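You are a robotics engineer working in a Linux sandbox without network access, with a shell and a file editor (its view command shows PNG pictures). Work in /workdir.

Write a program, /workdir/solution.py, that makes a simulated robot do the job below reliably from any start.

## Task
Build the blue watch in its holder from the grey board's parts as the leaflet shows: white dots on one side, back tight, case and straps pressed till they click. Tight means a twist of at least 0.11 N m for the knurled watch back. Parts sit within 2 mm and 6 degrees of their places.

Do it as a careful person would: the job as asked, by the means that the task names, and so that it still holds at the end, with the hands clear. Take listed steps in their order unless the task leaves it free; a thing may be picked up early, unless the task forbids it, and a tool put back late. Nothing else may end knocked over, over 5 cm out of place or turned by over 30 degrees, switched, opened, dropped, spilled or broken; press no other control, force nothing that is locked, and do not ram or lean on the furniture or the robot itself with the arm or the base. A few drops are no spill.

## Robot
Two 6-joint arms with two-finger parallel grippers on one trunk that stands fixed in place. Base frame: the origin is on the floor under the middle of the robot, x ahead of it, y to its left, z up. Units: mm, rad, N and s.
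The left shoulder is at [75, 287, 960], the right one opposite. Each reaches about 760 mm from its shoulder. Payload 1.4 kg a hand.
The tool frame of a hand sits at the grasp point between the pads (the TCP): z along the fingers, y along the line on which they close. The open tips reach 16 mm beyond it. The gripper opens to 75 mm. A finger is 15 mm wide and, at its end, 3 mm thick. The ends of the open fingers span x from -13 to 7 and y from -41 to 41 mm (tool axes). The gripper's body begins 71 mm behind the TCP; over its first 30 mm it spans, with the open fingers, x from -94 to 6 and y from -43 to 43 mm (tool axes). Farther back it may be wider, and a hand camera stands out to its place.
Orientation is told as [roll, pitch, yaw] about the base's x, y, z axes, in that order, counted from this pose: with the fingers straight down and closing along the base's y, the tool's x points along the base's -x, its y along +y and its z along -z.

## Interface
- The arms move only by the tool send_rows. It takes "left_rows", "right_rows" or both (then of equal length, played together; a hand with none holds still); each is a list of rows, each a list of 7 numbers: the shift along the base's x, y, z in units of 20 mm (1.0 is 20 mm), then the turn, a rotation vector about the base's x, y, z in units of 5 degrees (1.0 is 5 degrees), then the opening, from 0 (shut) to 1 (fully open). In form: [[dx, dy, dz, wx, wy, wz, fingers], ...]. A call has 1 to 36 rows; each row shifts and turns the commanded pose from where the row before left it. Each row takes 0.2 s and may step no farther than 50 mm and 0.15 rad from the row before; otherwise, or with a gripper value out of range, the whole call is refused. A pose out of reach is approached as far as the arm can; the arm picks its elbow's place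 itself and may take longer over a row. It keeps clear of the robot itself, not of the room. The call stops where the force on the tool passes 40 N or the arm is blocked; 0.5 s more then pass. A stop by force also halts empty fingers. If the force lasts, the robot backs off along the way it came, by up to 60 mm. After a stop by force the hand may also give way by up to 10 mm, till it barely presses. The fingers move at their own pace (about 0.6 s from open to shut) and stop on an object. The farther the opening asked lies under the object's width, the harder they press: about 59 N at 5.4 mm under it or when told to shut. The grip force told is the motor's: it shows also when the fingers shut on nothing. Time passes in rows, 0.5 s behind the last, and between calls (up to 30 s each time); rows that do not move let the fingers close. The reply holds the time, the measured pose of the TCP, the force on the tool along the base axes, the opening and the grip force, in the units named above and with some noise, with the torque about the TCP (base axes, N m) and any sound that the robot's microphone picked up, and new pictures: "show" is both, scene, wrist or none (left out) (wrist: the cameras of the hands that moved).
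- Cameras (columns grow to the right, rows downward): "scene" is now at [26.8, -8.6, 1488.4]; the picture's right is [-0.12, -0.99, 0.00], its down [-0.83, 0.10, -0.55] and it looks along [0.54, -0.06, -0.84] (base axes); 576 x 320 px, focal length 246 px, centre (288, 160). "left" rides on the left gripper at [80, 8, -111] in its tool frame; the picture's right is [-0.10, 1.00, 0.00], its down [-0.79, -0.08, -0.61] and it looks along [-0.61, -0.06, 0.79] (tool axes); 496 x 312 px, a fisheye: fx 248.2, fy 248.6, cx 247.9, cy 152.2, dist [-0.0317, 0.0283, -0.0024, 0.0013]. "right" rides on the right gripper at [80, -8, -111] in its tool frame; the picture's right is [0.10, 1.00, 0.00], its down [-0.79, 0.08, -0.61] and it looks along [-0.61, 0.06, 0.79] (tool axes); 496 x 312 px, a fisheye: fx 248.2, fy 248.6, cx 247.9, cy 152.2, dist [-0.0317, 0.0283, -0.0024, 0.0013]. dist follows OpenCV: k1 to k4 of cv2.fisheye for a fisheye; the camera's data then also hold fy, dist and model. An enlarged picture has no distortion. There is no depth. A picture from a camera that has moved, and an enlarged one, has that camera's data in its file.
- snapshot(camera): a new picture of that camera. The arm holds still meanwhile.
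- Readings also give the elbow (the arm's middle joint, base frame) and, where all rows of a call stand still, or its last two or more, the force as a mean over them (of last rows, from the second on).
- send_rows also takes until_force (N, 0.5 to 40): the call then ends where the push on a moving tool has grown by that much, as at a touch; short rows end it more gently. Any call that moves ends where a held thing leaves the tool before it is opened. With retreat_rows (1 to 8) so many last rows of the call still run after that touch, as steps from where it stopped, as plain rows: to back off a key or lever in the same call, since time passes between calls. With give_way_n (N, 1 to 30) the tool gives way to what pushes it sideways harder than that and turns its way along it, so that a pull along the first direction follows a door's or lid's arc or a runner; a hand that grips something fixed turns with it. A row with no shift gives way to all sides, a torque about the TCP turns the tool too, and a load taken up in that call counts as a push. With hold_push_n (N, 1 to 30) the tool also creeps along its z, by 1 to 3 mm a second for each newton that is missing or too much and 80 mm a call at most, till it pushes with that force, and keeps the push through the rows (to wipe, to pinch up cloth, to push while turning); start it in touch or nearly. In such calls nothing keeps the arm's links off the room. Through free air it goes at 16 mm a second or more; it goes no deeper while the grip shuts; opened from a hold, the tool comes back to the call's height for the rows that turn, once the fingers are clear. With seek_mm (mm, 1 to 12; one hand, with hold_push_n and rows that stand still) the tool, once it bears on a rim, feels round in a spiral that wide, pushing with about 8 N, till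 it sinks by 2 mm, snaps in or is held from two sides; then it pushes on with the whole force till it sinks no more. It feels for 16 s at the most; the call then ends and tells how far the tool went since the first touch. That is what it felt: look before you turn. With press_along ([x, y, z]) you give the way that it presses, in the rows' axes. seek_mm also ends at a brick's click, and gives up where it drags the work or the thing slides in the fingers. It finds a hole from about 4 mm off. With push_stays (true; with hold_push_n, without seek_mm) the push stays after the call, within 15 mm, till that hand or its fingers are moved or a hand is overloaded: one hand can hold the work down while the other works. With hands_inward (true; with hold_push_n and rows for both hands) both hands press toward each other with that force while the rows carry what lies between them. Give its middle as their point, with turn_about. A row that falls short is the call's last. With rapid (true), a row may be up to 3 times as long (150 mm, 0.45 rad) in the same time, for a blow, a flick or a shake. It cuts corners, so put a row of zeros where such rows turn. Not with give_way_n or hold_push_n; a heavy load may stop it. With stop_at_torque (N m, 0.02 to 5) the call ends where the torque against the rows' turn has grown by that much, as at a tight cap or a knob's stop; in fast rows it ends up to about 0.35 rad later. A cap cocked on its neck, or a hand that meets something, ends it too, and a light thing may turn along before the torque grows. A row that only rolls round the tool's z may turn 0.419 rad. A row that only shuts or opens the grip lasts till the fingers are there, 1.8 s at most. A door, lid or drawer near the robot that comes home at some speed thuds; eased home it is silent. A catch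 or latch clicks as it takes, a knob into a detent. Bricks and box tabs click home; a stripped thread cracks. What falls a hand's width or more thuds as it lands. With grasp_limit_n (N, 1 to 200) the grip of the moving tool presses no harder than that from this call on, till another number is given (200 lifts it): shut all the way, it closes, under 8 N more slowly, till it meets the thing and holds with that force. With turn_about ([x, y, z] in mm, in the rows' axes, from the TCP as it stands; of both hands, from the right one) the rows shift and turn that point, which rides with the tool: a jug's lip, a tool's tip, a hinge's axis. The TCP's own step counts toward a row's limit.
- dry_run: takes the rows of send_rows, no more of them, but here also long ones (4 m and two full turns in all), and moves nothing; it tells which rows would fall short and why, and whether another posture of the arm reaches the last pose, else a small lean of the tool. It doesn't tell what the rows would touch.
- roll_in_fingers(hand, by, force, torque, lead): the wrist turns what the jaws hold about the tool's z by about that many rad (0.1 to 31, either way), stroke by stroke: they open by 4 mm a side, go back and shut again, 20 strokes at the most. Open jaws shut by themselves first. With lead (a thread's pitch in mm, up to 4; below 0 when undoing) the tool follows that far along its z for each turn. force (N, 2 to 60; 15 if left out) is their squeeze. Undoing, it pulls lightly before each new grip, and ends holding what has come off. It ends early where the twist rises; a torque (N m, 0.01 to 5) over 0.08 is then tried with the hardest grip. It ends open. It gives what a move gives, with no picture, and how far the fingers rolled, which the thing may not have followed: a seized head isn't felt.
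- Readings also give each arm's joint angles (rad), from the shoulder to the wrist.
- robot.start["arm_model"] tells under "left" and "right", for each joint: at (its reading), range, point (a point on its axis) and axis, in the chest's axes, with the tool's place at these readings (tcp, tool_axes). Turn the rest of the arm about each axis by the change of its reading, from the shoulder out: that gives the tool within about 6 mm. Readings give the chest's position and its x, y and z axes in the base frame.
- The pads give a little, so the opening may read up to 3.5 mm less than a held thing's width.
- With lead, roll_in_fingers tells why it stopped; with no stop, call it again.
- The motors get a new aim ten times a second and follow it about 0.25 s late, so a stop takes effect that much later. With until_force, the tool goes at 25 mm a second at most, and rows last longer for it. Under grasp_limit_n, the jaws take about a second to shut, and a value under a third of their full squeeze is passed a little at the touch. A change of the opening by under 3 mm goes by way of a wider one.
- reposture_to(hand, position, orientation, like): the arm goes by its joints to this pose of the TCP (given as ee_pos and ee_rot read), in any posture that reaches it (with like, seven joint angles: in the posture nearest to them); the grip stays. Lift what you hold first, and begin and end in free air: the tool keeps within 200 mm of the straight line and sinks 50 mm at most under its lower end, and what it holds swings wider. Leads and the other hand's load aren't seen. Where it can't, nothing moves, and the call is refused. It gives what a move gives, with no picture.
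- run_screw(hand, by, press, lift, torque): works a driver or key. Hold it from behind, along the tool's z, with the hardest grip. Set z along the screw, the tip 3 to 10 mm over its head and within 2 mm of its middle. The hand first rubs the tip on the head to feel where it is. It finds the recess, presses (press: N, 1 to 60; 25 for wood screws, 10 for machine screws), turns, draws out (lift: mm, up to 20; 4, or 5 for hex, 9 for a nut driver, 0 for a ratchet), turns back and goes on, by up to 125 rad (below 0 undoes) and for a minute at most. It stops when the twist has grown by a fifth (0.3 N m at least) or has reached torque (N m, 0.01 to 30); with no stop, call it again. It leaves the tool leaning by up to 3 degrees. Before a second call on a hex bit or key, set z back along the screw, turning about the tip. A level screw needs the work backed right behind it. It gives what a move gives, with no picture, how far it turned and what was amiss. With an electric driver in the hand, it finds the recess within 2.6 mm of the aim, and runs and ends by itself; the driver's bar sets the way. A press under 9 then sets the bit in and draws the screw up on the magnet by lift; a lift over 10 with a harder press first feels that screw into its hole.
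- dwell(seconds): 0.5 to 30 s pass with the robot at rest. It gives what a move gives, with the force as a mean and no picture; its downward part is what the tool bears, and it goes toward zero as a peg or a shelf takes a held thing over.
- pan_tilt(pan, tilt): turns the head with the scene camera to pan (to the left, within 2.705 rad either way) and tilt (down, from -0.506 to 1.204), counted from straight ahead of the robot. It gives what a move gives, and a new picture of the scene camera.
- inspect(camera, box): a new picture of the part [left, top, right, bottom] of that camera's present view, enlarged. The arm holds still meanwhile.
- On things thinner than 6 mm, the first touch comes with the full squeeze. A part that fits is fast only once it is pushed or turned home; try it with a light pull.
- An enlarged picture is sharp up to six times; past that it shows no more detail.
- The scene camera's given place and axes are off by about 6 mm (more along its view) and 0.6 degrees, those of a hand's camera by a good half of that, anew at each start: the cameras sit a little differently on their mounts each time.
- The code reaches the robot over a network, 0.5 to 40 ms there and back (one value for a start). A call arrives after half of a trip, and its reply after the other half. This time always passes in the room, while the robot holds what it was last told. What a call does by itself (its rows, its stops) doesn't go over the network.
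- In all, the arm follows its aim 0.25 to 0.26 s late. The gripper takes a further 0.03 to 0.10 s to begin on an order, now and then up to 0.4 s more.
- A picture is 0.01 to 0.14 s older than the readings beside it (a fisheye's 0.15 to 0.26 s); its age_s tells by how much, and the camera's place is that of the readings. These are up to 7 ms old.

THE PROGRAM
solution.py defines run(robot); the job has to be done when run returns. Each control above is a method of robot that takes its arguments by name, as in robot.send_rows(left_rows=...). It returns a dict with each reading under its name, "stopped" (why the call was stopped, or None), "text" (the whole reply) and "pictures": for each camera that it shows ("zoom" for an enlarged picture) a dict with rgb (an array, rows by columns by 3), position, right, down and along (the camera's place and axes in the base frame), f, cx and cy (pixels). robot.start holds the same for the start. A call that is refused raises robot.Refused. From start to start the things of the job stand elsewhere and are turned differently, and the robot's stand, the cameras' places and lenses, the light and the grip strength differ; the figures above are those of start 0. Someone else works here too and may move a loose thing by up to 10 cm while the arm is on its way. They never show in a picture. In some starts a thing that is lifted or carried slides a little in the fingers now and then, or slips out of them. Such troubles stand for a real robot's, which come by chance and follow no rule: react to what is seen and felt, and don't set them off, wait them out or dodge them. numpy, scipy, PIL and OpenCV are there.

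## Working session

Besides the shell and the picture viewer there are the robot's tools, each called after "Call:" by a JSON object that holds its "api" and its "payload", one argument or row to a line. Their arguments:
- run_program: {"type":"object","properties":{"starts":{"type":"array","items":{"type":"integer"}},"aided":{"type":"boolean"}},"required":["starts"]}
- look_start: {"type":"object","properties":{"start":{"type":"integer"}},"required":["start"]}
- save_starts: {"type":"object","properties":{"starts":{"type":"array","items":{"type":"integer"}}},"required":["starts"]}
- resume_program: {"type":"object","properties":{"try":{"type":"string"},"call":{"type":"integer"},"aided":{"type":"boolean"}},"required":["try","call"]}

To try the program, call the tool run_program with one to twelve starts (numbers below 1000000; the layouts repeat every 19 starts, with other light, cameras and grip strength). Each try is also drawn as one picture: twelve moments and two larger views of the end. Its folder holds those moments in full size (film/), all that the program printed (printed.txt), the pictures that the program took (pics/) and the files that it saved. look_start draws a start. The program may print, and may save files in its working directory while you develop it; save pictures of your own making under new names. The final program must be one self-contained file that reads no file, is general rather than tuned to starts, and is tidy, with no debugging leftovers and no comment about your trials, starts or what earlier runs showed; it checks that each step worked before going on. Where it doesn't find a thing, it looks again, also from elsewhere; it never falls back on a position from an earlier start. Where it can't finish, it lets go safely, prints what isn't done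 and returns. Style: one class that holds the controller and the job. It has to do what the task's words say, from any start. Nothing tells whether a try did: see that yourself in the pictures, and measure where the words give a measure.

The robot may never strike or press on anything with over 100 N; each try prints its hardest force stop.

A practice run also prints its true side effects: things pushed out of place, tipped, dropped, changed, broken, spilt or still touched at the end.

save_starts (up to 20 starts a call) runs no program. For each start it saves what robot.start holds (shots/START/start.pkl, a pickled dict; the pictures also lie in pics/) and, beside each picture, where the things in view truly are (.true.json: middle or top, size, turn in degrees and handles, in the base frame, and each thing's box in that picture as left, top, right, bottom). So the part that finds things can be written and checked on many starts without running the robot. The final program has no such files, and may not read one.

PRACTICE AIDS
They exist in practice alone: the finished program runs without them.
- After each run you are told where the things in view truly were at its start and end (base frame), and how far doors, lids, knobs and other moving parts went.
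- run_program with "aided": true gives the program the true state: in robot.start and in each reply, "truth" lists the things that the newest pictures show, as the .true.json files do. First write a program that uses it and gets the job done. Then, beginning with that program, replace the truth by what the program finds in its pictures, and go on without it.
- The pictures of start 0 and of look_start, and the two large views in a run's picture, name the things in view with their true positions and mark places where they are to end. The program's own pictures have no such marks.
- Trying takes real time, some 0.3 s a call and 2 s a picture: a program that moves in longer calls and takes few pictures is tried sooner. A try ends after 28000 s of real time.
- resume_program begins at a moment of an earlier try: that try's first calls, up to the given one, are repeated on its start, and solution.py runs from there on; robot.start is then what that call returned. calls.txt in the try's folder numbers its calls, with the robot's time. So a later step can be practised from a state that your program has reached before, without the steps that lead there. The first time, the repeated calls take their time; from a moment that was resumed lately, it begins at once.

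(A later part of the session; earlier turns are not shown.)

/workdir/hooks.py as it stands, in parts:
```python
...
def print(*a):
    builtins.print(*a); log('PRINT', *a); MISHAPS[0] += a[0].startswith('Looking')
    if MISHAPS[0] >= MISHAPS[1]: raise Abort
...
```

```bash
cd /workdir && cat > t63.py <<'EOF'
import glob,re,sys,numpy as np, collections
D=collections.defaultdict(list)
for f in sorted(glob.glob(f'runs/{sys.argv[1]}_start*/dev.txt')):
    prev=None; g=None; s=f.split('/')[1][9:]+':'; seq=[]
    for l in open(f):
        w=l.split()
        if w[:1]==['STROKE']: g=int(w[1]); way=int(w[2]); s+=' '+'sgh'[g]+('u' if way>0 else '')
        if w[:1]==['DID']: s+=f'({w[1]})'
        if w[:1]==['ST']:
            v=np.array(w[2:5],float)
            if prev is not None and g is not None:
                d=(v-prev+180)%360-180; D[g,w[1]].append(d)
                s+={'closed':'','turned':',','above':''}[w[1]]+('?' if np.isnan(d[1]) else f'{d[1]:+.0f}' if d[1] else '.')
            prev=v
    print(s)
for k in sorted(D):
    d=np.array(D[k]); print(k,len(d),'n',(~np.isnan(d)).sum(0),'mean',np.nanmean(d,0).round(2),'msq',np.nanmean(d**2,0).round(2),'rel',np.nanmean((d[:,1:]-d[:,:1])**2,0).round(2))
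EOF
python3 t63.py 047; grep -m14 -A9 "STROKE 1" runs/047_start67/dev.txt | grep -v search | head -24 | cut -c1-120
```

```text
55: g+1,-2(190)+1 g+1,-1(190). g.,.(163). g.,.(1)-1 g.,+1(1)-1 su.,+1(190). s.,-1(190). s.,-1(3)+1 s.,.(1). gu.,.(190). g.,-2(190). g+1,-1(4). g.,.(1). su.,+1(190). s.,-1(190). s+1,.(0). s.,.(2)-1 gu.,+1(190). g.,-2(190)+1 g+1,.(2). g.,.(1)-1 su+3,+1(190). s-2,.(33). s+1,+1(150). s.,-2(8). s+1,-1(1). gu+2,+1(190)-1 g.,-2(190)+1 g.,.(1). g.,-1(2). su+1,+1(190). s-1,-1(190).
56: g.,.(190). g.,-1(190). g.,+1(156). g.,-1(7). g.,.(1). su.,+2(190)-1 s.,+1(173). s.,-2(15). s.,.(1). gu.,+1(190). g-1,+1(173). g.,-2(16). g.,.(2)-1 g.,+1(1)-1 su.,+1(190). s-1,-1(46)+1 s+1,-2(143). s.,+1(2). s-1,+1(1). gu-1,+2(190)-1 g.,-2(190)+1 g.,+1(1)-1 g.,+2(1)-1 su.,+1(190). s-1,+2(83)-1 s.,.(102). s.,-1(5). s.,+1(1). gu-1,+1(190). g.,+1(172). g.,-2(16). g+1,+2(1)-1
6: g+1,-1(190). g+1,-1(190). g+1,-1(17). g.,+2(38). g.,+1(15). g.,.(88). g.,-1(3)-1 g+1,-1(1). su+1,+1(190). s-1,-2(190)+1 s.,.(1)-1 s+1,-1(1). gu.,+2(190). g.,-2(190). g.,.(3). g.,.(1)-1 su.,+1(190). s.
61: g.,-1(190). g+1,-1(190). g.,+1(150). g.,.(9). g.,-2(3). su.,+1(190). s.,-2(190). s.,.(2). s.,-1(2). gu-1,+2(190)-4 g.,-1(186). g+1,.(2)-1 g+1,.(1). su-1,+2(190). s-1,-1(190). s.,.(2). s+1,.(1)-1 gu+3,+1(190)-1 g.,-1(46)-1 g.,.(144). g.,.(1). g.,.(1). su.,+1(190)-1 s-2,-1(190)+1 s+2,.(2). s.,-1(1). gu
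62: g.,-1(190). g+1,-1(28). g.,.(190). g.,.(136). g.,-1(0). g.,-1(1). su+1,+1(190). s.,+1(47). s-1,+1(135). s.,-1(16)-1 s.,.(0)-1 s.,.(1)-1 gu+1,+1(190). g.,-2(190)+1 g.,+1(1)
64: s.,+1(43). s.,-2(190). s.,.(190). s+1,.(30). s.,+1(65)-1 s.,+2(6)-1 s.,-1(16). s.,-1(1). s.,-1(1). gu+1,+1(190). g-1,-2(190). g+1,.(2). g.,+1(1)-1 su.,+1(190). s.,.(36). s.,.(136). s.,+1(7)-1 s.,-2(9)+1 s.,.(0)-1 gu.,+1
67: s.,-1(190). s+1,-1(190). s.,.(158). s.,-1(5). s+1,-1(1). gu+2,+1(190). g.,.(183). g+1,-2(8). g+1,.(1)-1 su+1,+2(190). s-1,-1(190)+1 s.,.(2)-1 s.,+1(1). gu.,+1(190)-1 g.,-2(190)+1 g+3,.(4). g.,-1(1). su.,+1(190). s-1,+1(181). s-1,-1(8). s.,+1(1)-1 gu.,+1(190)-1
9: s.,-1(190). s.,+1(48)-1 s.,-1(190)+1 s.,-1(113)+1 s-1,.(0). s.,.(0). gu.,+1(190). g.,-2(190)+1 g.,.(3)-1 g.,.(1). su.,+2(190). s.,.(184). s.,.(4)-1 s.,-1(1). gu.,+2(190)-1 g.,-1(27). g.,+2(157). g-1,-2(5). g+1,.(0)-1 su.
(0, 'above') 90 n [90 90 51] mean [-0.11 -0.1  -0.04] msq [0.13 0.28 0.24] rel [0.3  0.24]
(0, 'closed') 92 n [92 92 52] mean [0.09 0.02 0.  ] msq [0.57 0.5  0.62] rel [0.54 0.67]
(0, 'turned') 90 n [90 90 51] mean [ 0.03 -0.01 -0.08] msq [0.94 1.17 0.9 ] rel [0.33 0.37]
(1, 'above') 91 n [91 91 60] mean [-0.16 -0.21 -0.25] msq [0.41 0.49 0.65] rel [0.33 0.35]
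(1, 'closed') 93 n [93 93 61] mean [0.27 0.25 0.21] msq [0.53 0.55 0.64] rel [0.52 0.52]
(1, 'turned') 93 n [93 93 61] mean [-0.13 -0.13 -0.18] msq [1.35 1.44 1.43] rel [0.3 0.3]
  STROKE 1 1
   w 40.8 4.2 938.6
  ST closed -90.0 -90.0 168.0 0.0 40.0 54.3 0.05 939.5
  ST turned -89.0 -89.0 169.0 -171.0 40.0 53.8 -0.03 947.1
  PINCH w 40.6 13.5 [-1.3, 0.8, 2.8]
   eased 40.6 13.5 -0.04
   eased 40.7 5.7 -0.06
  DID 190
--
  STROKE 1 -1
   w 40.8 7.0 966.3
  ST closed -90.0 -89.0 168.0 -172.0 40.0 52.1 -0.02 967.2
  twist [-0.02, 0.01, 0.01] 40.0 52.0
  call 652 send_rows t=978.0 stopped: stopped in row 34 (left hand): the torque grew by the amount asked; the commanded 
  ST turned -89.0 -89.0 169.0 5.0 40.0 52.0 0.01 978.0
  PINCH w 40.6 13.7 [0.6, -0.8, 2.7]
   eased 40.6 13.7 0.0
   eased 41.1 6.0 -0.02
  DID 183
--
  STROKE 1 -1
   w 41.0 5.7 1017.8
  ST closed -89.0 -88.0 170.0 6.0 40.2 55.3 -0.02 1018.8
  twist [0.03, -0.02, 0.04] 40.2 54.2
```

```bash
cd /workdir && cat > t64.py <<'EOF'
import glob,re,sys,numpy as np, collections
for f in sorted(glob.glob(f'runs/{sys.argv[1]}_start*/dev.txt')):
    s=f.split('/')[1][9:]+':'; r='   ring'; r0=None
    for l in open(f):
        w=l.split()
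        if w[:1]==['STROKE']: s+=' '+('u' if int(w[2])>0 else 'sgh'[int(w[1])])
        if w[:1]==['ST']:
            v=np.array(w[2:5],float)
            s+={'closed':'','turned':',','above':','}[w[1]]+f'{v[1]-v[0]:.0f}'
    print(s)
EOF
python3 t64.py 047
```

```text
55:,14 g15,14,15 g15,15,14 g14,15,15 g14,14,14 g14,14,14 u13,13,13 s14,14,14 s14,13,14 s14,14,14 u13,12,12 g12,13,12 g12,12,12 g11,11,12 u12,11,11 s12,12,12 s13,13,13 s12,12,11 u11,11,11 g12,12,12 g12,12,13 g12,12,12 u14,14,14 s14,14,14 s14,15,15 s15,14,14 s14,14,14 u15,15,14 g15,14,15 g15,14,15 g14,14,14 u14,14,14 s14,14,14
56:,3 g3,4,4 g3,3,3 g3,3,3 g3,3,3 g3,2,3 u3,3,2 s2,3,3 s3,3,3 s3,2,2 u2,2,2 g2,2,2 g2,2,2 g1,1,1 g0,1,0 u0,0,0 s0,0,1 s0,0,0 s-1,-1,-1 s-1,-1,0 u-1,0,-1 g-1,-1,0 g0,0,-1 g-1,0,0 u0,0,0 s0,1,0 s0,1,1 s1,0,1 s1,1,1 u0,0,0 g1,1,1 g2,1,1 g1,2,2
6:,-2 g-1,-1,-1 g-1,-1,-1 g-1,-1,-1 g-1,-1,-1 g0,0,0 g0,0,0 g0,1,0 g0,0,-1 u0,0,0 s0,-1,0 s0,0,-1 s0,-1,-1 u-1,-1,-1 g0,-1,-1 g-1,-1,-1 g-2,-2,-2 u-3,-3,-3 s-2
61:,5 g5,5,5 g5,5,5 g4,4,4 g5,4,5 g5,4,4 u3,3,3 s3,3,3 s3,3,3 s2,2,2 u1,1,-1 g-2,-2,-2 g-2,-1,-2 g-2,-2,-2 u-3,-2,-2 s-2,-2,-2 s-2,-2,-2 s-2,-2,-3 u0,0,0 g0,0,-1 g-2,-1,-1 g-1,-2,-1 g-1,-1,-1 u-2,-2,-2 s-3,-4,-3 s-1,-1,-1 s-2,-2,-2 u
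62:,1 g1,1,1 g1,1,1 g1,1,1 g0,1,1 g0,-1,0 g-1,-1,-1 u-1,-1,-1 s0,0,0 s0,1,1 s1,1,0 s-1,-1,-1 s-2,-1,-2 u-2,-2,-2 g-1,-1,-1 g-1,-1
64:,0 s0,0,0 s1,0,0 s0,0,0 s1,0,1 s1,1,0 s0,1,1 s1,1,1 s0,-1,0 s-1,-1,-1 u-1,-1,-1 g-1,-1,-2 g-2,-2,-2 g-2,-2,-2 u-2,-2,-2 s-2,-2,-1 s-1,-2,-2 s-2,-1,-2 s-1,-2,-1 s-1,-1,-2 u-3,-3
67:,0 s0,0,-1 s0,0,0 s-1,-1,-1 s-1,-1,-1 s0,-1,-1 u0,0,0 g1,0,1 g1,1,1 g1,1,1 u2,2,2 s2,2,3 s3,2,2 s1,2,2 u2,2,2 g2,2,2 g4,4,4 g4,3,4 u4,3,3 s3,4,4 s3,3,3 s2,3,2 u2,2,2
9:,0 s0,0,0 s-1,-1,-1 s-1,-1,0 s-1,-1,0 s-2,-2,-2 s-1,-2,-1 u-2,-2,-2 g-2,-1,-2 g-2,-2,-2 g-2,-2,-2 u-2,-2,-2 s-1,-1,-1 s-1,0,-1 s-2,-2,-2 u-2,-2,-3 g-2,-2,-2 g-2,-1,-1 g-2,-3,-3 g-3,-2,-3 u-4
```

```bash
cd /workdir && wc -l src/*.py && cat mk.sh && cat ed.py && ls runs | tail -20
```

```text
  116 src/a_geometry.py
  168 src/b_shapes.py
  250 src/c_vision.py
  878 src/d_job.py
 1412 total
#!/bin/bash
# ./mk.sh x.py : dev build ; ./mk.sh : final build
cd /workdir
if [ -n "$1" ]; then cat src/[a-z]_*.py hooks.py "$1" > solution.py; else cat src/[a-z]_*.py > solution.py; fi
python3 -m py_compile solution.py
def sub(path, old, new, n=1):
    path={'A':'src/a_geometry.py','B':'src/b_shapes.py','C':'src/c_vision.py','D':'src/d_job.py'}.get(path,path)
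    s=open(path).read(); assert s.count(old)>=1, old; assert n==0 or s.count(old)==n, (old, s.count(old)); open(path,'w').write(s.replace(old,new))
046_start58
046_start62
046_start63
046_start64
046_start65
046_start66
046_start67
046_start68
046_start69
046_start73
046_start76
046_start79
047_start55
047_start56
047_start6
047_start61
047_start62
047_start64
047_start67
047_start9
```

```bash
cd /workdir && sed -n 1,520p src/d_job.py
```

```text
# ----------------------------------------------------------------------------------- the job

def part(kind, width, tips, home, seat, entry, play, proud=0.0, press=None, grip=0.0, middle=0.0, turns=range(0, 360, 15)):
    """How a part is handled.

    kind: whether it 'lies' in the open, is 'sunk' in the case, 'clicks' or 'screws' home.
    width: between the fingers. tips: height of the fingertips over its underside. home: its rest
    on the board. seat: its pose in the holder. entry: the height over the seat at which it, or
    the fingers, meet the watch. play: how far off it may be let go. proud: how high it stands
    till it is pressed or screwed home. press: the height, the opening and the angles at which the
    fingertips press it. grip, middle: where along its y the left and the right hand take it. turns: the
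    angles from which it can be taken.
    """
    return SimpleNamespace(kind=kind, width=width, tips=tips, home=home and pose((*home, 14)), seat=seat, entry=entry,
                           play=play, proud=proud, press=press, grip=grip, middle=middle, turns=turns)


STRAP = dict(entry=4.7, play=0.35, proud=1.4, press=(4.4, 13.0, [-90]), grip=-2.5, turns=(90, 270))
PARTS = {
    'bezel': part('lies', 42, 1.0, (55.5, 85), pose((0, 0, 13.44)), entry=3.5, play=0.8),
    'case': part('clicks', 40.3, 6.5, None, pose((0, 0, 15.15)), entry=3.8, play=0.5, proud=1.7, press=(11.9, 35.0, [-90]),
                 turns=[a + b for a in (90, 270) for b in range(-40, 41, 10)]),
    'display': part('sunk', 35, 1.5, (55.5, -85), pose((0, 0, 16.1)), entry=10.6, play=0.45, press=(8.2, 17.0, [-10, -30])),
    'ring': part('sunk', 35, 2.0, (-11.5, 85), pose((0, 0, 20.25)), entry=6.3, play=0.6, press=(4.2, 28.5, [-90])),
    'back': part('screws', 41.8, 2.8, (-11.5, 10), pose((0, 0, 24.71)), entry=6.0, play=0.45, proud=1.1,
                 press=(7.0, 24.0, [-90])),
    'buckle strap': part('clicks', 20, 0.8, (-12, -40), pose((0, -32.5, 21.15)), middle=-34, **STRAP),
    'holed strap': part('clicks', 20, 0.8, (-62, 20), pose((0, 32.5, 21.15), 180), middle=-45, **STRAP),
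}
TWIST = 0.2                         # N m asked for the back
STROKE, STROKE_LEAN = 190, -15      # of the hand on the back; this lean puts the wrist right over it
HANDS = {'left': 'holder', 'right': 'board'}                            # what each arm takes its bearings from
PARKED = {'left': pose((260, 500, 980), 0, -10) @ DOWN, 'right': pose((220, -530, 980), -40, -10) @ DOWN}
GAZES = ((0, 1.05, 330), (-0.4, 1.0, 420), (0.4, 1.0, 420), (0, 0.95, 420))   # pan, tilt and the pixels looked at
TABLE = 780.0
FEET = {'holder': 1.7, 'board': 0.0}                                    # heights of their frames over the table
TABLE_IN_FRONT = 90.0               # from the holder's middle to the table's edge
CARRY_HEIGHT = TABLE + 80           # of the TCP: clear of all that lies about, yet so low that a slip does no harm
RESERVE = 8.0                       # an arm that is nearer to its full stretch follows badly
FULL_OPENING, SPARE = 75.0, 11.0    # the widest opening, and how much wider than a part the fingers go
TOUCH, HARDEST_PRESS = 6.0, 28.0    # N; the first is more than the joints' friction shows
LEVEL = 1.7                         # the tilt up to which a part counts as lying flat in the case
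DIRECT = 6.0                        # the cost of a grasp under which the left hand takes a part itself
SWING = np.array([0.05, 0.06, 0.1, 0.1, 0.1, 0.12])                     # how far each joint turns in one row
STICTION = np.array([0.004, 0.009, 0.006, 0.006, 0.006, 0.005])         # how far each joint may trail its command
JOINT_SCATTER = np.array([0.004, 0.002, 0.002, 0.0015, 0.0015, 0.002])  # the first joint also has play
ARM_DOUBT = np.array([8.0, 8.0, 15.0])                                  # how far off an arm may be, away from its bearings
LYING_FLAT = (10, 10, 0.3, 0.2, 0.2, 10)
HAND_BODY = np.vstack([lattice([-94, -44, 6], [-43, 0, 43], [-71, -101]), lattice([60, 105], [-25, 25], [-90, -130])])


def hand_points(width):
    """Points on the fingers, the gripper's body and its camera."""
    tips = np.vstack([FINGER_SECTIONS[0] + share * (FINGER_SECTIONS[1] - FINGER_SECTIONS[0]) for share in (0, 0.25, 0.5, 1)])
    return np.vstack([*on_fingers(np.vstack([tips, (tips[:2] + tips[2:4]) / 2]), width), HAND_BODY])


def grasp(name, along, turn, lean):
    """The tool's pose on a part. It leans about the line on which the fingers close, one corner lowest."""
    contact = np.clip(0.6 - lean / 4, -3.5, 4.8)
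    low_corner = max((6 - contact) * -np.sin(np.radians(lean)), (contact + 4.8) * np.sin(np.radians(lean)))
    return pose((0, along, PARTS[name].tips + low_corner), turn, lean) @ DOWN @ pose((-contact, 0, -16))


def best_change(miss, slopes):
    """The joint change that takes a miss under 1 most surely, given that a joint which moves at all jumps."""
    best = np.inf, None
    for used in lattice(*[(0, 1)] * 6)[1:]:
        change = np.linalg.lstsq(slopes * used, miss, rcond=None)[0] * used
        scatter = used * (JOINT_SCATTER ** 2 + np.maximum(0.004 - np.abs(change), 0) ** 2)
        left = norm(miss - slopes @ change)
        best = min(best, (left ** 2 + scatter @ (slopes ** 2).sum(0) + 1000 * (left > 0.9), change), key=lambda found: found[0])
    return best[1]


class WatchBuilder:
    """The controller of both arms and the job that they do."""

    def __init__(self, robot):
        self.robot, self.reply = robot, robot.start
        self.errors = {hand: NO_ERROR for hand in HANDS}            # how each tool stands off its readings
        self.mounts = {hand: inv(self.reading(hand)) @ camera_pose(robot.start['pictures'][hand]) for hand in HANDS}
        self.leads = {hand: np.zeros(6) for hand in HANDS}          # where each joint's command lies within its stiction
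        self.lags = {hand: np.zeros(6) for hand in HANDS}           # what each joint has fallen behind since it swung free
        self.openings = {hand: FULL_OPENING for hand in HANDS}
        self.scene_picture = robot.start['pictures']['scene']
        self.scene_error = 0.0                                      # how far the scene camera sits off along its view
        self.gazes = list(GAZES)                                    # the likeliest first
        self.edge = None                                            # x of the table's front edge
        self.places = {}                                            # poses of the things that lie about
        self.built = {}                                             # the parts put into the holder, and how each lies off its seat
        self.case_shift = np.eye(4)                                 # how the case lies off its seat
        self.held = None                                            # the hand, its part and that part's pose in it
        self.misses = []                                            # tool poses at which a part was sought or gripped in vain
        self.todo = list(PARTS)
        self.clicked = False                                        # whether the first of these was heard to click home

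    # ---- moving

    def call(self, control, **arguments):
        reply = getattr(self.robot, control)(**arguments)
        if self.todo and PARTS[self.todo[0]].kind == 'clicks' and any(word in str(reply.get('heard')) for word in ('snap', 'click')):
            self.clicked = True
            self.built.setdefault(self.todo[0], np.eye(4))
        if control != 'inspect':
            self.reply = reply
        return reply

    def reading(self, hand):
        """The tool's pose as read. The joint angles tell its turn more finely than its own reading does."""
        side, angles = 1 if hand == 'right' else -1, np.delete(self.reply[hand + '_joint angles'], 2)
        tool = forward(hand, (angles - (0, 0, 0, 0, np.pi / 2, 0)) * (side, 1, 1, 1, -side, -side))
        tool[:3, 3] = self.reply[hand + '_ee_pos']
        return tool

    def joints(self, hand):
        return inverse(hand, self.reading(hand))[0]

    def joints_for(self, hand, tool):
        return inverse(hand, tool, self.errors[hand], RESERVE)[0]

    def tool(self, hand, q=None):
        """The tool's true pose as reckoned, now or at other joint angles."""
        return forward(hand, self.joints(hand) if q is None else q, self.errors[hand])

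    def push(self, hand):
        """The force with which the tool bears down."""
        return self.reply[hand + '_wrist_force'][2]

    def touching(self, hand):
        return norm(np.multiply(self.reply[hand + '_wrist_force'], (0.7, 0.7, 1))) > TOUCH

    def correct(self, hand, change):
        """Takes up that the tool truly stands off its reckoned pose by a change."""
        q, true = self.joints(hand), change @ self.tool(hand)
        self.errors[hand] = least_squares(lambda error: difference(true, forward(hand, q, error)), self.errors[hand], method='lm').x

    def send(self, hand, steps, **feeling):
        """Sends steps (shifts and rotation vectors) as rows, and raises if they fail or the held part is lost."""
        rows = [[*(step[:3] / 20), *(np.degrees(step[3:]) / 5), self.openings[hand] / FULL_OPENING] for step in steps]
        for first in range(0, len(rows), 36):
            self.call('send_rows', show='none', **{hand + '_rows': np.array(rows[first:first + 36]).tolist()}, **feeling)
            stop = self.reply['stopped']
            if stop:
                self.lags[hand] = np.zeros(6)
            if self.held and self.held.hand == hand and self.reply[hand + '_width'] < PARTS[self.held.name].width - 8:
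                name, self.held = self.held.name, None
                raise RuntimeError(f'the {name} slipped out of the {hand} hand')
            if stop and not feeling and (self.held or 'left the tool' not in stop):
                raise RuntimeError(f'the {hand} arm was {stop}')

    def follow(self, hand, path, pace=25.0, still=2, **feeling):
        """Moves through joint angles. The command keeps the lead over the arm that it has now."""
        steps, last = [], forward(hand, self.joints(hand))
        for q in path:
            goal = forward(hand, q)
            step = difference(goal, last)
            count = int(max(norm(step[:3]) / pace, norm(step[3:]) / 0.13)) + 1
            steps, last = steps + [step / count] * count, goal
        self.send(hand, steps + [np.zeros(6)] * still, **feeling)
        if not self.reply['stopped']:
            trail = path[-1] - self.joints(hand)
            self.leads[hand] = np.clip(self.leads[hand] + trail, -STICTION, STICTION)
            self.lags[hand] = self.lags[hand] + trail

    def move(self, hand, goal, pace=25.0, still=2):
        self.follow(hand, [self.joints_for(hand, goal)], pace, still)

    def relax(self, hand):
        """Takes back what the command has run ahead of an arm that bears on something."""
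        if self.push(hand) > TOUCH / 2 or self.touching(hand):
            self.follow(hand, [self.joints(hand) - self.lags[hand]], pace=10, still=1)

    def rise(self, hand, height):
        """Goes straight up till the TCP is at least at a height."""
        self.relax(hand)
        start = self.tool(hand)
        for _ in range(4):
            if self.tool(hand)[2, 3] > height - 4:
                return
            self.move(hand, raised(start, height - start[2, 3]), pace=12, still=1)

    def travel(self, hand, goal):
        """Rises clear of the things, swings over by the joints and sinks to the goal."""
        self.rise(hand, CARRY_HEIGHT)
        q0, q1 = self.joints(hand), self.joints_for(hand, raised(goal, max(CARRY_HEIGHT - goal[2, 3], 0)))
        start, above = self.tool(hand), self.tool(hand, q1)
        path = []
        for share in np.linspace(0, 1, int((np.abs(q1 - q0) / SWING).max()) + 2)[1:]:
            between = self.tool(hand, q0 + share * (q1 - q0))
            lowest = start[2, 3] + share * (above[2, 3] - start[2, 3])
            path.append(self.joints_for(hand, self.clear_of_leaflet(raised(between, max(lowest - between[2, 3], 0)))))
        self.follow(hand, path + [q1])
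        self.lags[hand] = np.zeros(6)
        self.settle(hand, above, 3, 4)
        if above[2, 3] > goal[2, 3] + 1:
            self.settle(hand, goal, 2.5, 2.5)

    def clear_of_leaflet(self, tool):
        """A pose drawn back toward the robot as far as keeps the hand well away from the standing leaflet."""
        if 'leaflet' not in self.places:
            return tool
        points = apply(inv(self.places['leaflet']) @ tool, hand_points(FULL_OPENING))
        beside = np.maximum(np.abs(points[:, 1]) - SHAPES['leaflet'].high[1] - 35, 0)
        return pose((-1.2 * max((65 - points[:, 2] - 2.5 * beside).max(), 0), 0, 0)) @ tool

    def settle(self, hand, goal, sideways, upright, degrees=1.5, point=(0, 0, 16), above=0.0, floor=0.0, tries=25):
        """Corrects the command until a point of the tool rests within the tolerances of its goal.

        The joints stick and then jump, so each step moves only those that promise a gain. With a
        height above, the point stops that much short, on the arc by which the shoulder alone
        would bring it down to the goal. Where the point dips under a floor or the hand touches
        something, it is left there.
        """
        at = pose(point)
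        scale = 1 / np.r_[sideways, sideways, upright, np.radians(degrees) * np.ones(3)]
        for count in range(tries + 1):
            q = self.joints(hand)
            now = self.tool(hand) @ at
            slopes = np.array([difference(self.tool(hand, q + step) @ at, now) * 1000 for step in np.eye(6) / 1000]).T
            miss = difference(goal @ at, now)
            if above:
                arc = slopes[:, 1] / slopes[2, 1] - np.eye(6)[2]
                miss, slopes = miss - arc * miss[2] + np.eye(6)[2] * above, slopes - np.outer(arc, slopes[2])
            miss, slopes = miss * scale, slopes * scale[:, None]
            there = max(norm(miss[:2]), abs(miss[2]), norm(miss[3:])) < 1
            if there or count == tries or count and now[2, 3] < floor or self.touching(hand):
                return there
            change = best_change(miss, slopes)
            far = np.abs(change).max() > 0.06
            if far:
                change = self.joints_for(hand, raised(goal, above)) - q
            way, lead = np.sign(change), self.leads[hand]
            slack = np.maximum(0.6 * STICTION - way * lead, 0)
            self.follow(hand, [q + way * (slack + np.maximum(np.abs(change) - 0.003, 0.0015))], pace=8, still=3 if far else 1)

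    def set_fingers(self, hand, opening, rows=3, **feeling):
        self.openings[hand] = opening
        self.send(hand, [np.zeros(6)] * rows, **feeling)

    def park(self, hand):
        if norm(self.tool(hand)[:3, 3] - PARKED[hand][:3, 3]) > 30:
            self.rise(hand, CARRY_HEIGHT + 40)
            self.travel(hand, PARKED[hand])

    # ---- looking

    def scene_view(self, centre, width):
< truncated lines 250-264 >
... float))[0]
        aside = ray[:2] / norm(ray[:2]) * np.arctan2(norm(ray[:2]), ray[2])
        extent = np.clip(2 * whole['f'] * np.arctan(radius / norm(ray)), size[0] / 6, size[1])
        corner = np.clip(np.array([whole['cx'], whole['cy']]) + whole['f'] * aside - extent / 2, 0, size - extent)
        picture = self.call('inspect', camera=hand, box=np.r_[corner, corner + extent].tolist())['pictures']['zoom']
        view = make_view(picture, camera, gloom)
        if masked:
            mask_fingers(view, tool, self.reply[hand + '_width'])
        return view

    def seat(self, name):
        """Where a part belongs: the bezel and the case in the holder, the others on the case as it lies."""
        return self.places['holder'] @ (np.eye(4) if name == 'bezel' else self.case_shift) @ PARTS[name].seat

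    def things(self, without=()):
        """The shapes and poses of all that lies on the table or in the holder."""
        poses = {**self.places, **{name: self.seat(name) @ shift for name, shift in self.built.items()}}
        return [(SHAPES[name], where) for name, where in poses.items() if name not in without]

    def hiding(self, where, *names):
        """The parts, other than the named ones, that may hide a thing at a pose."""
        others = [(thing, place) for thing, place in self.things((*names, 'board', 'leaflet', 'holder'))
                  if norm(place[:2, 3] - where[:2, 3]) < 150]
        if self.held and self.held.name not in names:
            others.append((SHAPES[self.held.name], self.tool(self.held.hand) @ self.held.pose))
        return others

    def find_plate(self, name, view, centre):
        """The pose and the score of the holder or the board, at the height that its size in the picture tells."""
        guesses = [pose(centre + (0, 0, FEET[name]), yaw) for yaw in range(0, 360, 6)]
        rough = levelled(search([view], SHAPES[name], guesses, (200, 400), LYING_FLAT, tries=4)[0])
        close, findings = self.scene_view(rough[:3, 3], SHAPES[name].high[0] + 80), []
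        for flip in (0, 180):
            guesses = [at_height(close, rough, rough[2, 3] + z) @ pose(yaw=flip + yaw) for z in spread(18, 9) for yaw in spread(9, 1.5)]
            findings.append(search([close], SHAPES[name], guesses, 15, (10, 10, 20, 1, 1, 10), tries=2))
        return better(*findings)

    def survey(self):
        """Finds the holder, the board and the leaflet with the scene camera, and how far off that camera sits."""
        for hand in HANDS:
            self.park(hand)
        for _ in GAZES:
            pan, tilt, width = self.gazes[0]
            self.scene_picture = self.call('pan_tilt', pan=pan, tilt=tilt)['pictures']['scene']
            centre = apply(pose(yaw=np.degrees(pan)), np.array([[520, 0, TABLE]]))[0]
            view = self.scene_view(centre, width)
            found = {name: self.find_plate(name, view, centre) for name in FEET}
            if min(score for _, score in found.values()) > 1.5:
                break
            self.gazes.append(self.gazes.pop(0))
        else:
            raise RuntimeError('the holder and the board are not to be seen')
        error = np.mean([TABLE + FEET[name] - where[2, 3] for name, (where, _) in found.items()]) / view.camera[2, 2]
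        shift = pose(error * view.camera[:3, 2])
        self.scene_error, view.camera = self.scene_error + error, shift @ view.camera
        for name, (where, _) in found.items():
            self.places[name] = at_height(view, shift @ where, TABLE + FEET[name])
        holder = self.places['holder'][:3, 3]
        guesses = [pose(holder + (90, 90, 0), yaw, -54) for yaw in spread(24, 4)]
        self.places['leaflet'] = search([view], SHAPES['leaflet'], guesses, (100, 200), (10, 10, 0.3, 2, 2, 10))[0]
        self.edge = self.edge or holder[0] - TABLE_IN_FRONT

    def ground(self, place):
        """The height of what lies under a place: the table, the board or the holder's plate."""
        for name in FEET:
            plate, (x, y, _) = SHAPES[name].solids[0], apply(inv(self.places[name]), np.array([place], float))[0]
            if abs(x) < plate.high[0] and abs(y) < plate.high[1]:
                return TABLE + FEET[name] + plate.high[2]
        return TABLE

    def align(self, hand, view, known, where):
        """Corrects an arm's reckoned pose, and a view of its camera, by where a known thing was seen."""
        self.correct(hand, known @ inv(where))
        view.camera = known @ inv(where) @ view.camera

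    def register(self, hand, view, reach, turn=0):
        """Takes an arm's bearings from its camera's view of the holder or the board; tells if it saw it."""
        thing, known, leans = SHAPES[HANDS[hand]], self.places[HANDS[hand]], spread(0.8 * turn, 4)
        guesses = [known @ pose((0, 0, z), yaw, pitch, roll)
                   for z in spread(reach / 4, 5 + turn) for yaw in spread(turn, 2.5) for pitch in leans for roll in leans]
        where, score = search([view], thing, guesses, reach, (reach,) * 3 + (turn + 1,) * 3, self.hiding(known), 2 + int(turn / 2))
        if score > 1.3:
            self.align(hand, view, known, where)
        return score > 1.3

    def register_closely(self, view, reach):
        """As register, for the left arm at the watch: the nest around the watch has the last word."""
        if not self.register('left', view, reach):
            return False
        known, windows = self.places['holder'], (1.5, 1.0, 1.0, 0.6, 0.6, 0.4, 0.3)
        self.align('left', view, known, fit([view], SHAPES['nest'], known, (5, 5, 5, 1, 1, 1), self.hiding(known), windows))
        return True

    def register_past_strap(self, name, view, reach):
        """As register, where a strap and the fingers hide much of the holder: the watch in it then counts too."""
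        known, strap = self.places['holder'], [(SHAPES[name], self.tool('left') @ self.held.pose if self.held else self.seat(name))]
        watch = joined(view, [(SHAPES['holder'], known), *self.things((*self.places, 'display', 'ring', name))])
        if reach > 5:
            where, score = search([view], watch, [raised(known, z) for z in spread(3, 1)], reach, (2, 2, 1, 0.5, 0.5, 0.5), strap, 4, 0.6)
        else:
            where, score = search([view], watch, [known], reach, (2, 2, 0.15, 0.2, 0.2, 0.5), strap, 1, 0.6)
        if score > 0.5:
            self.align('left', view, known, where)
        return score > 0.5

    def overlook(self, hand):
        """Brings a hand's camera high over the holder or the board."""
        centre = self.places[HANDS[hand]][:3, 3]
        yaw = -60 if hand == 'left' else np.degrees(np.arctan2(*(centre - ARM_BASE[hand])[1::-1]))
        self.travel(hand, pose(centre + (0, 0, 120), yaw) @ pose((-45, 0, 0), pitch=-20) @ DOWN)

    def calibrate(self, hand):
        """Learns where a hand's camera sits against its fingers, and where the arm truly is."""
        self.errors[hand], self.openings[hand] = NO_ERROR, 45.0
        self.overlook(hand)
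        for aside in (30, -60, 30):
            tool = self.tool(hand)
            view = self.hand_view(hand, apply(tool, np.array([[0, 0, 2]]))[0], 42, masked=False)
            shift, score = finger_shift(view, tool, self.reply[hand + '_width'])
            if score > 0.55:
                self.mounts[hand] = pose(shift) @ self.mounts[hand]
                break
            self.travel(hand, pose((0, aside, 0)) @ tool)
        else:
            raise RuntimeError(f'the {hand} fingers are not to be seen')
        for turn in (5, 9):
            if self.register(hand, self.hand_view(hand, self.places[HANDS[hand]][:3, 3], 190), 40, turn):
                return self.park(hand)
        raise RuntimeError(f'the {hand} camera does not find the {HANDS[hand]}')

    def table_views(self):
        """Pictures of the table with their middles: first from the scene camera, then from each hand."""
        board = self.places['board'][:3, 3]
        for aside in (0, 300, -250):
            yield self.scene_view(board + (0, aside, 0), 192), board + (0, aside, 0)
        for hand, name in HANDS.items():
            self.overlook(hand)
            view = self.hand_view(hand, self.places[name][:3, 3], 250, gloom=IN_THE_OPEN)
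            self.park(hand)
            yield view, np.r_[board[0], self.places[name][1, 3], TABLE]

    def spot_near(self, name, view, guess, reach):
        """Notes a part's pose if a picture shows it lying near a guess."""
        where, score = search([view], SHAPES[name], [guess], reach, LYING_FLAT, tries=1)
        if score > SHAPES[name].likely:
            self.places[name] = levelled(where)

    def spot_on_rests(self):
        """Notes the parts that lie on their rests on the board, and forgets where the others were."""
        view = self.scene_view(self.places['board'][:3, 3], 192)
        for name, spec in PARTS.items():
            self.places.pop(name, None)
            if spec.home is not None and name not in self.built:
                self.spot_near(name, view, self.places['board'] @ spec.home, 8)

    def spot(self, name):
        """Looks for a part anywhere on the table as far back as the board. A place where it was missed counts less."""
        thing, findings = SHAPES[name], []
        for view, middle in self.table_views():
            for other, place in self.things(('board', 'leaflet', 'holder')):
                if other.paints[0][1] == thing.paints[0][1]:
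                    mask(view, place, other.edges[:, :3])
            guesses = [pose(middle + (-10, 0, 3), yaw) for yaw in (range(0, 360, 10) if thing.turns else [0])]
            where, score = search([view], thing, guesses, (155, 290), LYING_FLAT, tries=5)
            where = at_height(view, where, self.ground(where[:3, 3]))
            doubt = 0.25 * any(norm((where - missed)[:2, 3]) < 20 for missed in self.misses)
            if score > 1.0:
                findings.append((where, score - doubt))
            if score - doubt > thing.sure:
                break
        if findings:
            self.places[name] = better(*findings)[0]

    def see(self, hand, name, reach):
        """Measures a lying part with a hand's camera; tells if it saw it. One that lies flat also gives the arm its bearings."""
        thing, known = SHAPES[name], self.places[name]
        others = self.hiding(known, name)
        views = [self.hand_view(hand, apply(known, (thing.low + thing.high)[None] / 2)[0], thing.size / 2 + reach + 5)]
        yaws = spread(0.6 * reach, 5) if thing.turns else [0]
        guesses = [known @ pose((0, 0, z), yaw) for z in spread(reach / 3, 3) for yaw in yaws]
        where, score = search(views, thing, guesses, reach, (5, 5, 5, 3, 3, 5), others)
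        if score < 1.65:
            guesses = [levelled(known) @ pose((0, 0, z), yaw, pitch, roll) for z in (-6, 0, 6) for yaw in yaws
                       for pitch in spread(12, 12) for roll in spread(12, 12)]
            where, score = better((where, score), search(views, thing, guesses, max(reach, 16), (5, 5, 5, 8, 8, 5), others, 6))
        if score < thing.likely:
            return False
        where = facing(views, thing, where, others)
        if tilt_of(where) < 3.5:
            shift = pose(np.clip((known - where)[:3, 3], -ARM_DOUBT, ARM_DOUBT))
            self.correct(hand, shift)
            where = shift @ levelled(where)
        self.places[name] = where
        return True

    def see_held(self, view):
        """Measures the pose of the held part in the fingers; tells if it saw it."""
        thing, tool = SHAPES[self.held.name], self.tool(self.held.hand)
        known = tool @ self.held.pose
        where, score = search([view], thing, [known], 2.5, (2, 2, 2, 2, 2, 2), tries=1)
        if score < 1.3:
            pivot = tool @ pose((0, 0, 14))
            guesses = [pivot @ pose((0, 0, z), pitch=lean) @ inv(pivot) @ known for z in spread(4, 2) for lean in spread(20, 5)]
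            where, score = better((where, score), search([view], thing, guesses, 10, (3, 3, 3, 4, 4, 4)))
        if score > 0.9:
            self.held.pose = inv(tool) @ where
        return score > 0.9

    def see_watch(self, name, reach):
        """Looks at a part's seat, and measures the holder, the case in it and a held part in that one picture."""
        centre = (self.seat(name) + self.seat('case'))[:3, 3] / 2
        if self.held:
            centre[2] = (self.tool('left') @ self.held.pose)[2, 3] - 4
        view = self.hand_view('left', centre, 62)
        crowded = 'strap' in name and self.reply['left_width'] < 25
        if not (crowded and self.register_past_strap(name, view, reach) or self.register_closely(view, reach)):
            raise RuntimeError('the holder is not where it was')
        if self.held and not self.see_held(view):
            raise RuntimeError(f'the {name} does not sit in the fingers as it should')
        if 'case' in self.built and name != 'case' and not crowded:
            self.see_case(view, closed='strap' in name)
        return view

    def see_case(self, view, closed):
        """Measures how the case lies in the holder, where it has some play."""
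        seat = self.places['holder'] @ PARTS['case'].seat
        thing, left_out = (SHAPES['closed case'], ('case', 'back')) if closed else (SHAPES['case'], ('case',))
        where, score = search([view], thing, [seat], 3 if closed else 2, (1, 1, 0.2, 0.15, 0.15, 1), self.hiding(seat, *left_out), 1)
        if score < 0.7 and self.reply['left_width'] > 45:
            raise RuntimeError('the case has left its seat')
        self.case_shift = flattened(inv(self.places['holder']) @ where)

    # ---- planning

    def strain(self, hand, tools):
        """A cost for each tool pose that grows toward the end of the arm's reach and of the wrist's range."""
        cost = 0
        for height in (0, 30):
            q, spare = inverse(hand, raised(tools, height), self.errors[hand])
            room = (WRIST_LIMITS - np.abs(q[..., 3:])).min(-1)
            cost = np.maximum(cost, np.where((spare < RESERVE) | (room < 0.05), np.inf,
                                             6 * ramp(spare, 35, RESERVE) ** 2 + 12 * ramp(spare, 2 * RESERVE, RESERVE) ** 2
                                             + 4 * ramp(room, 0.3, 0.05) ** 2))
        return cost

    def clearance(self, points, without):
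        """For each set of points, the least distance to the things."""
        least = np.full(points.shape[:-2], np.inf)
        for thing, where in self.things(without):
            local = apply(inv(where), points)
            near = (np.maximum(thing.low - local, local - thing.high).max(-1) < 30).any(-1)
            least[near] = np.minimum(least[near], distance(thing.solids, local[near]).min(-1))
        return least

    def crowding(self, name, tools):
        """A cost for how near the open hand comes to other things on its way down to each pose."""
        points = apply(tools, hand_points(PARTS[name].width + SPARE)) + (0, 0, 3)
```

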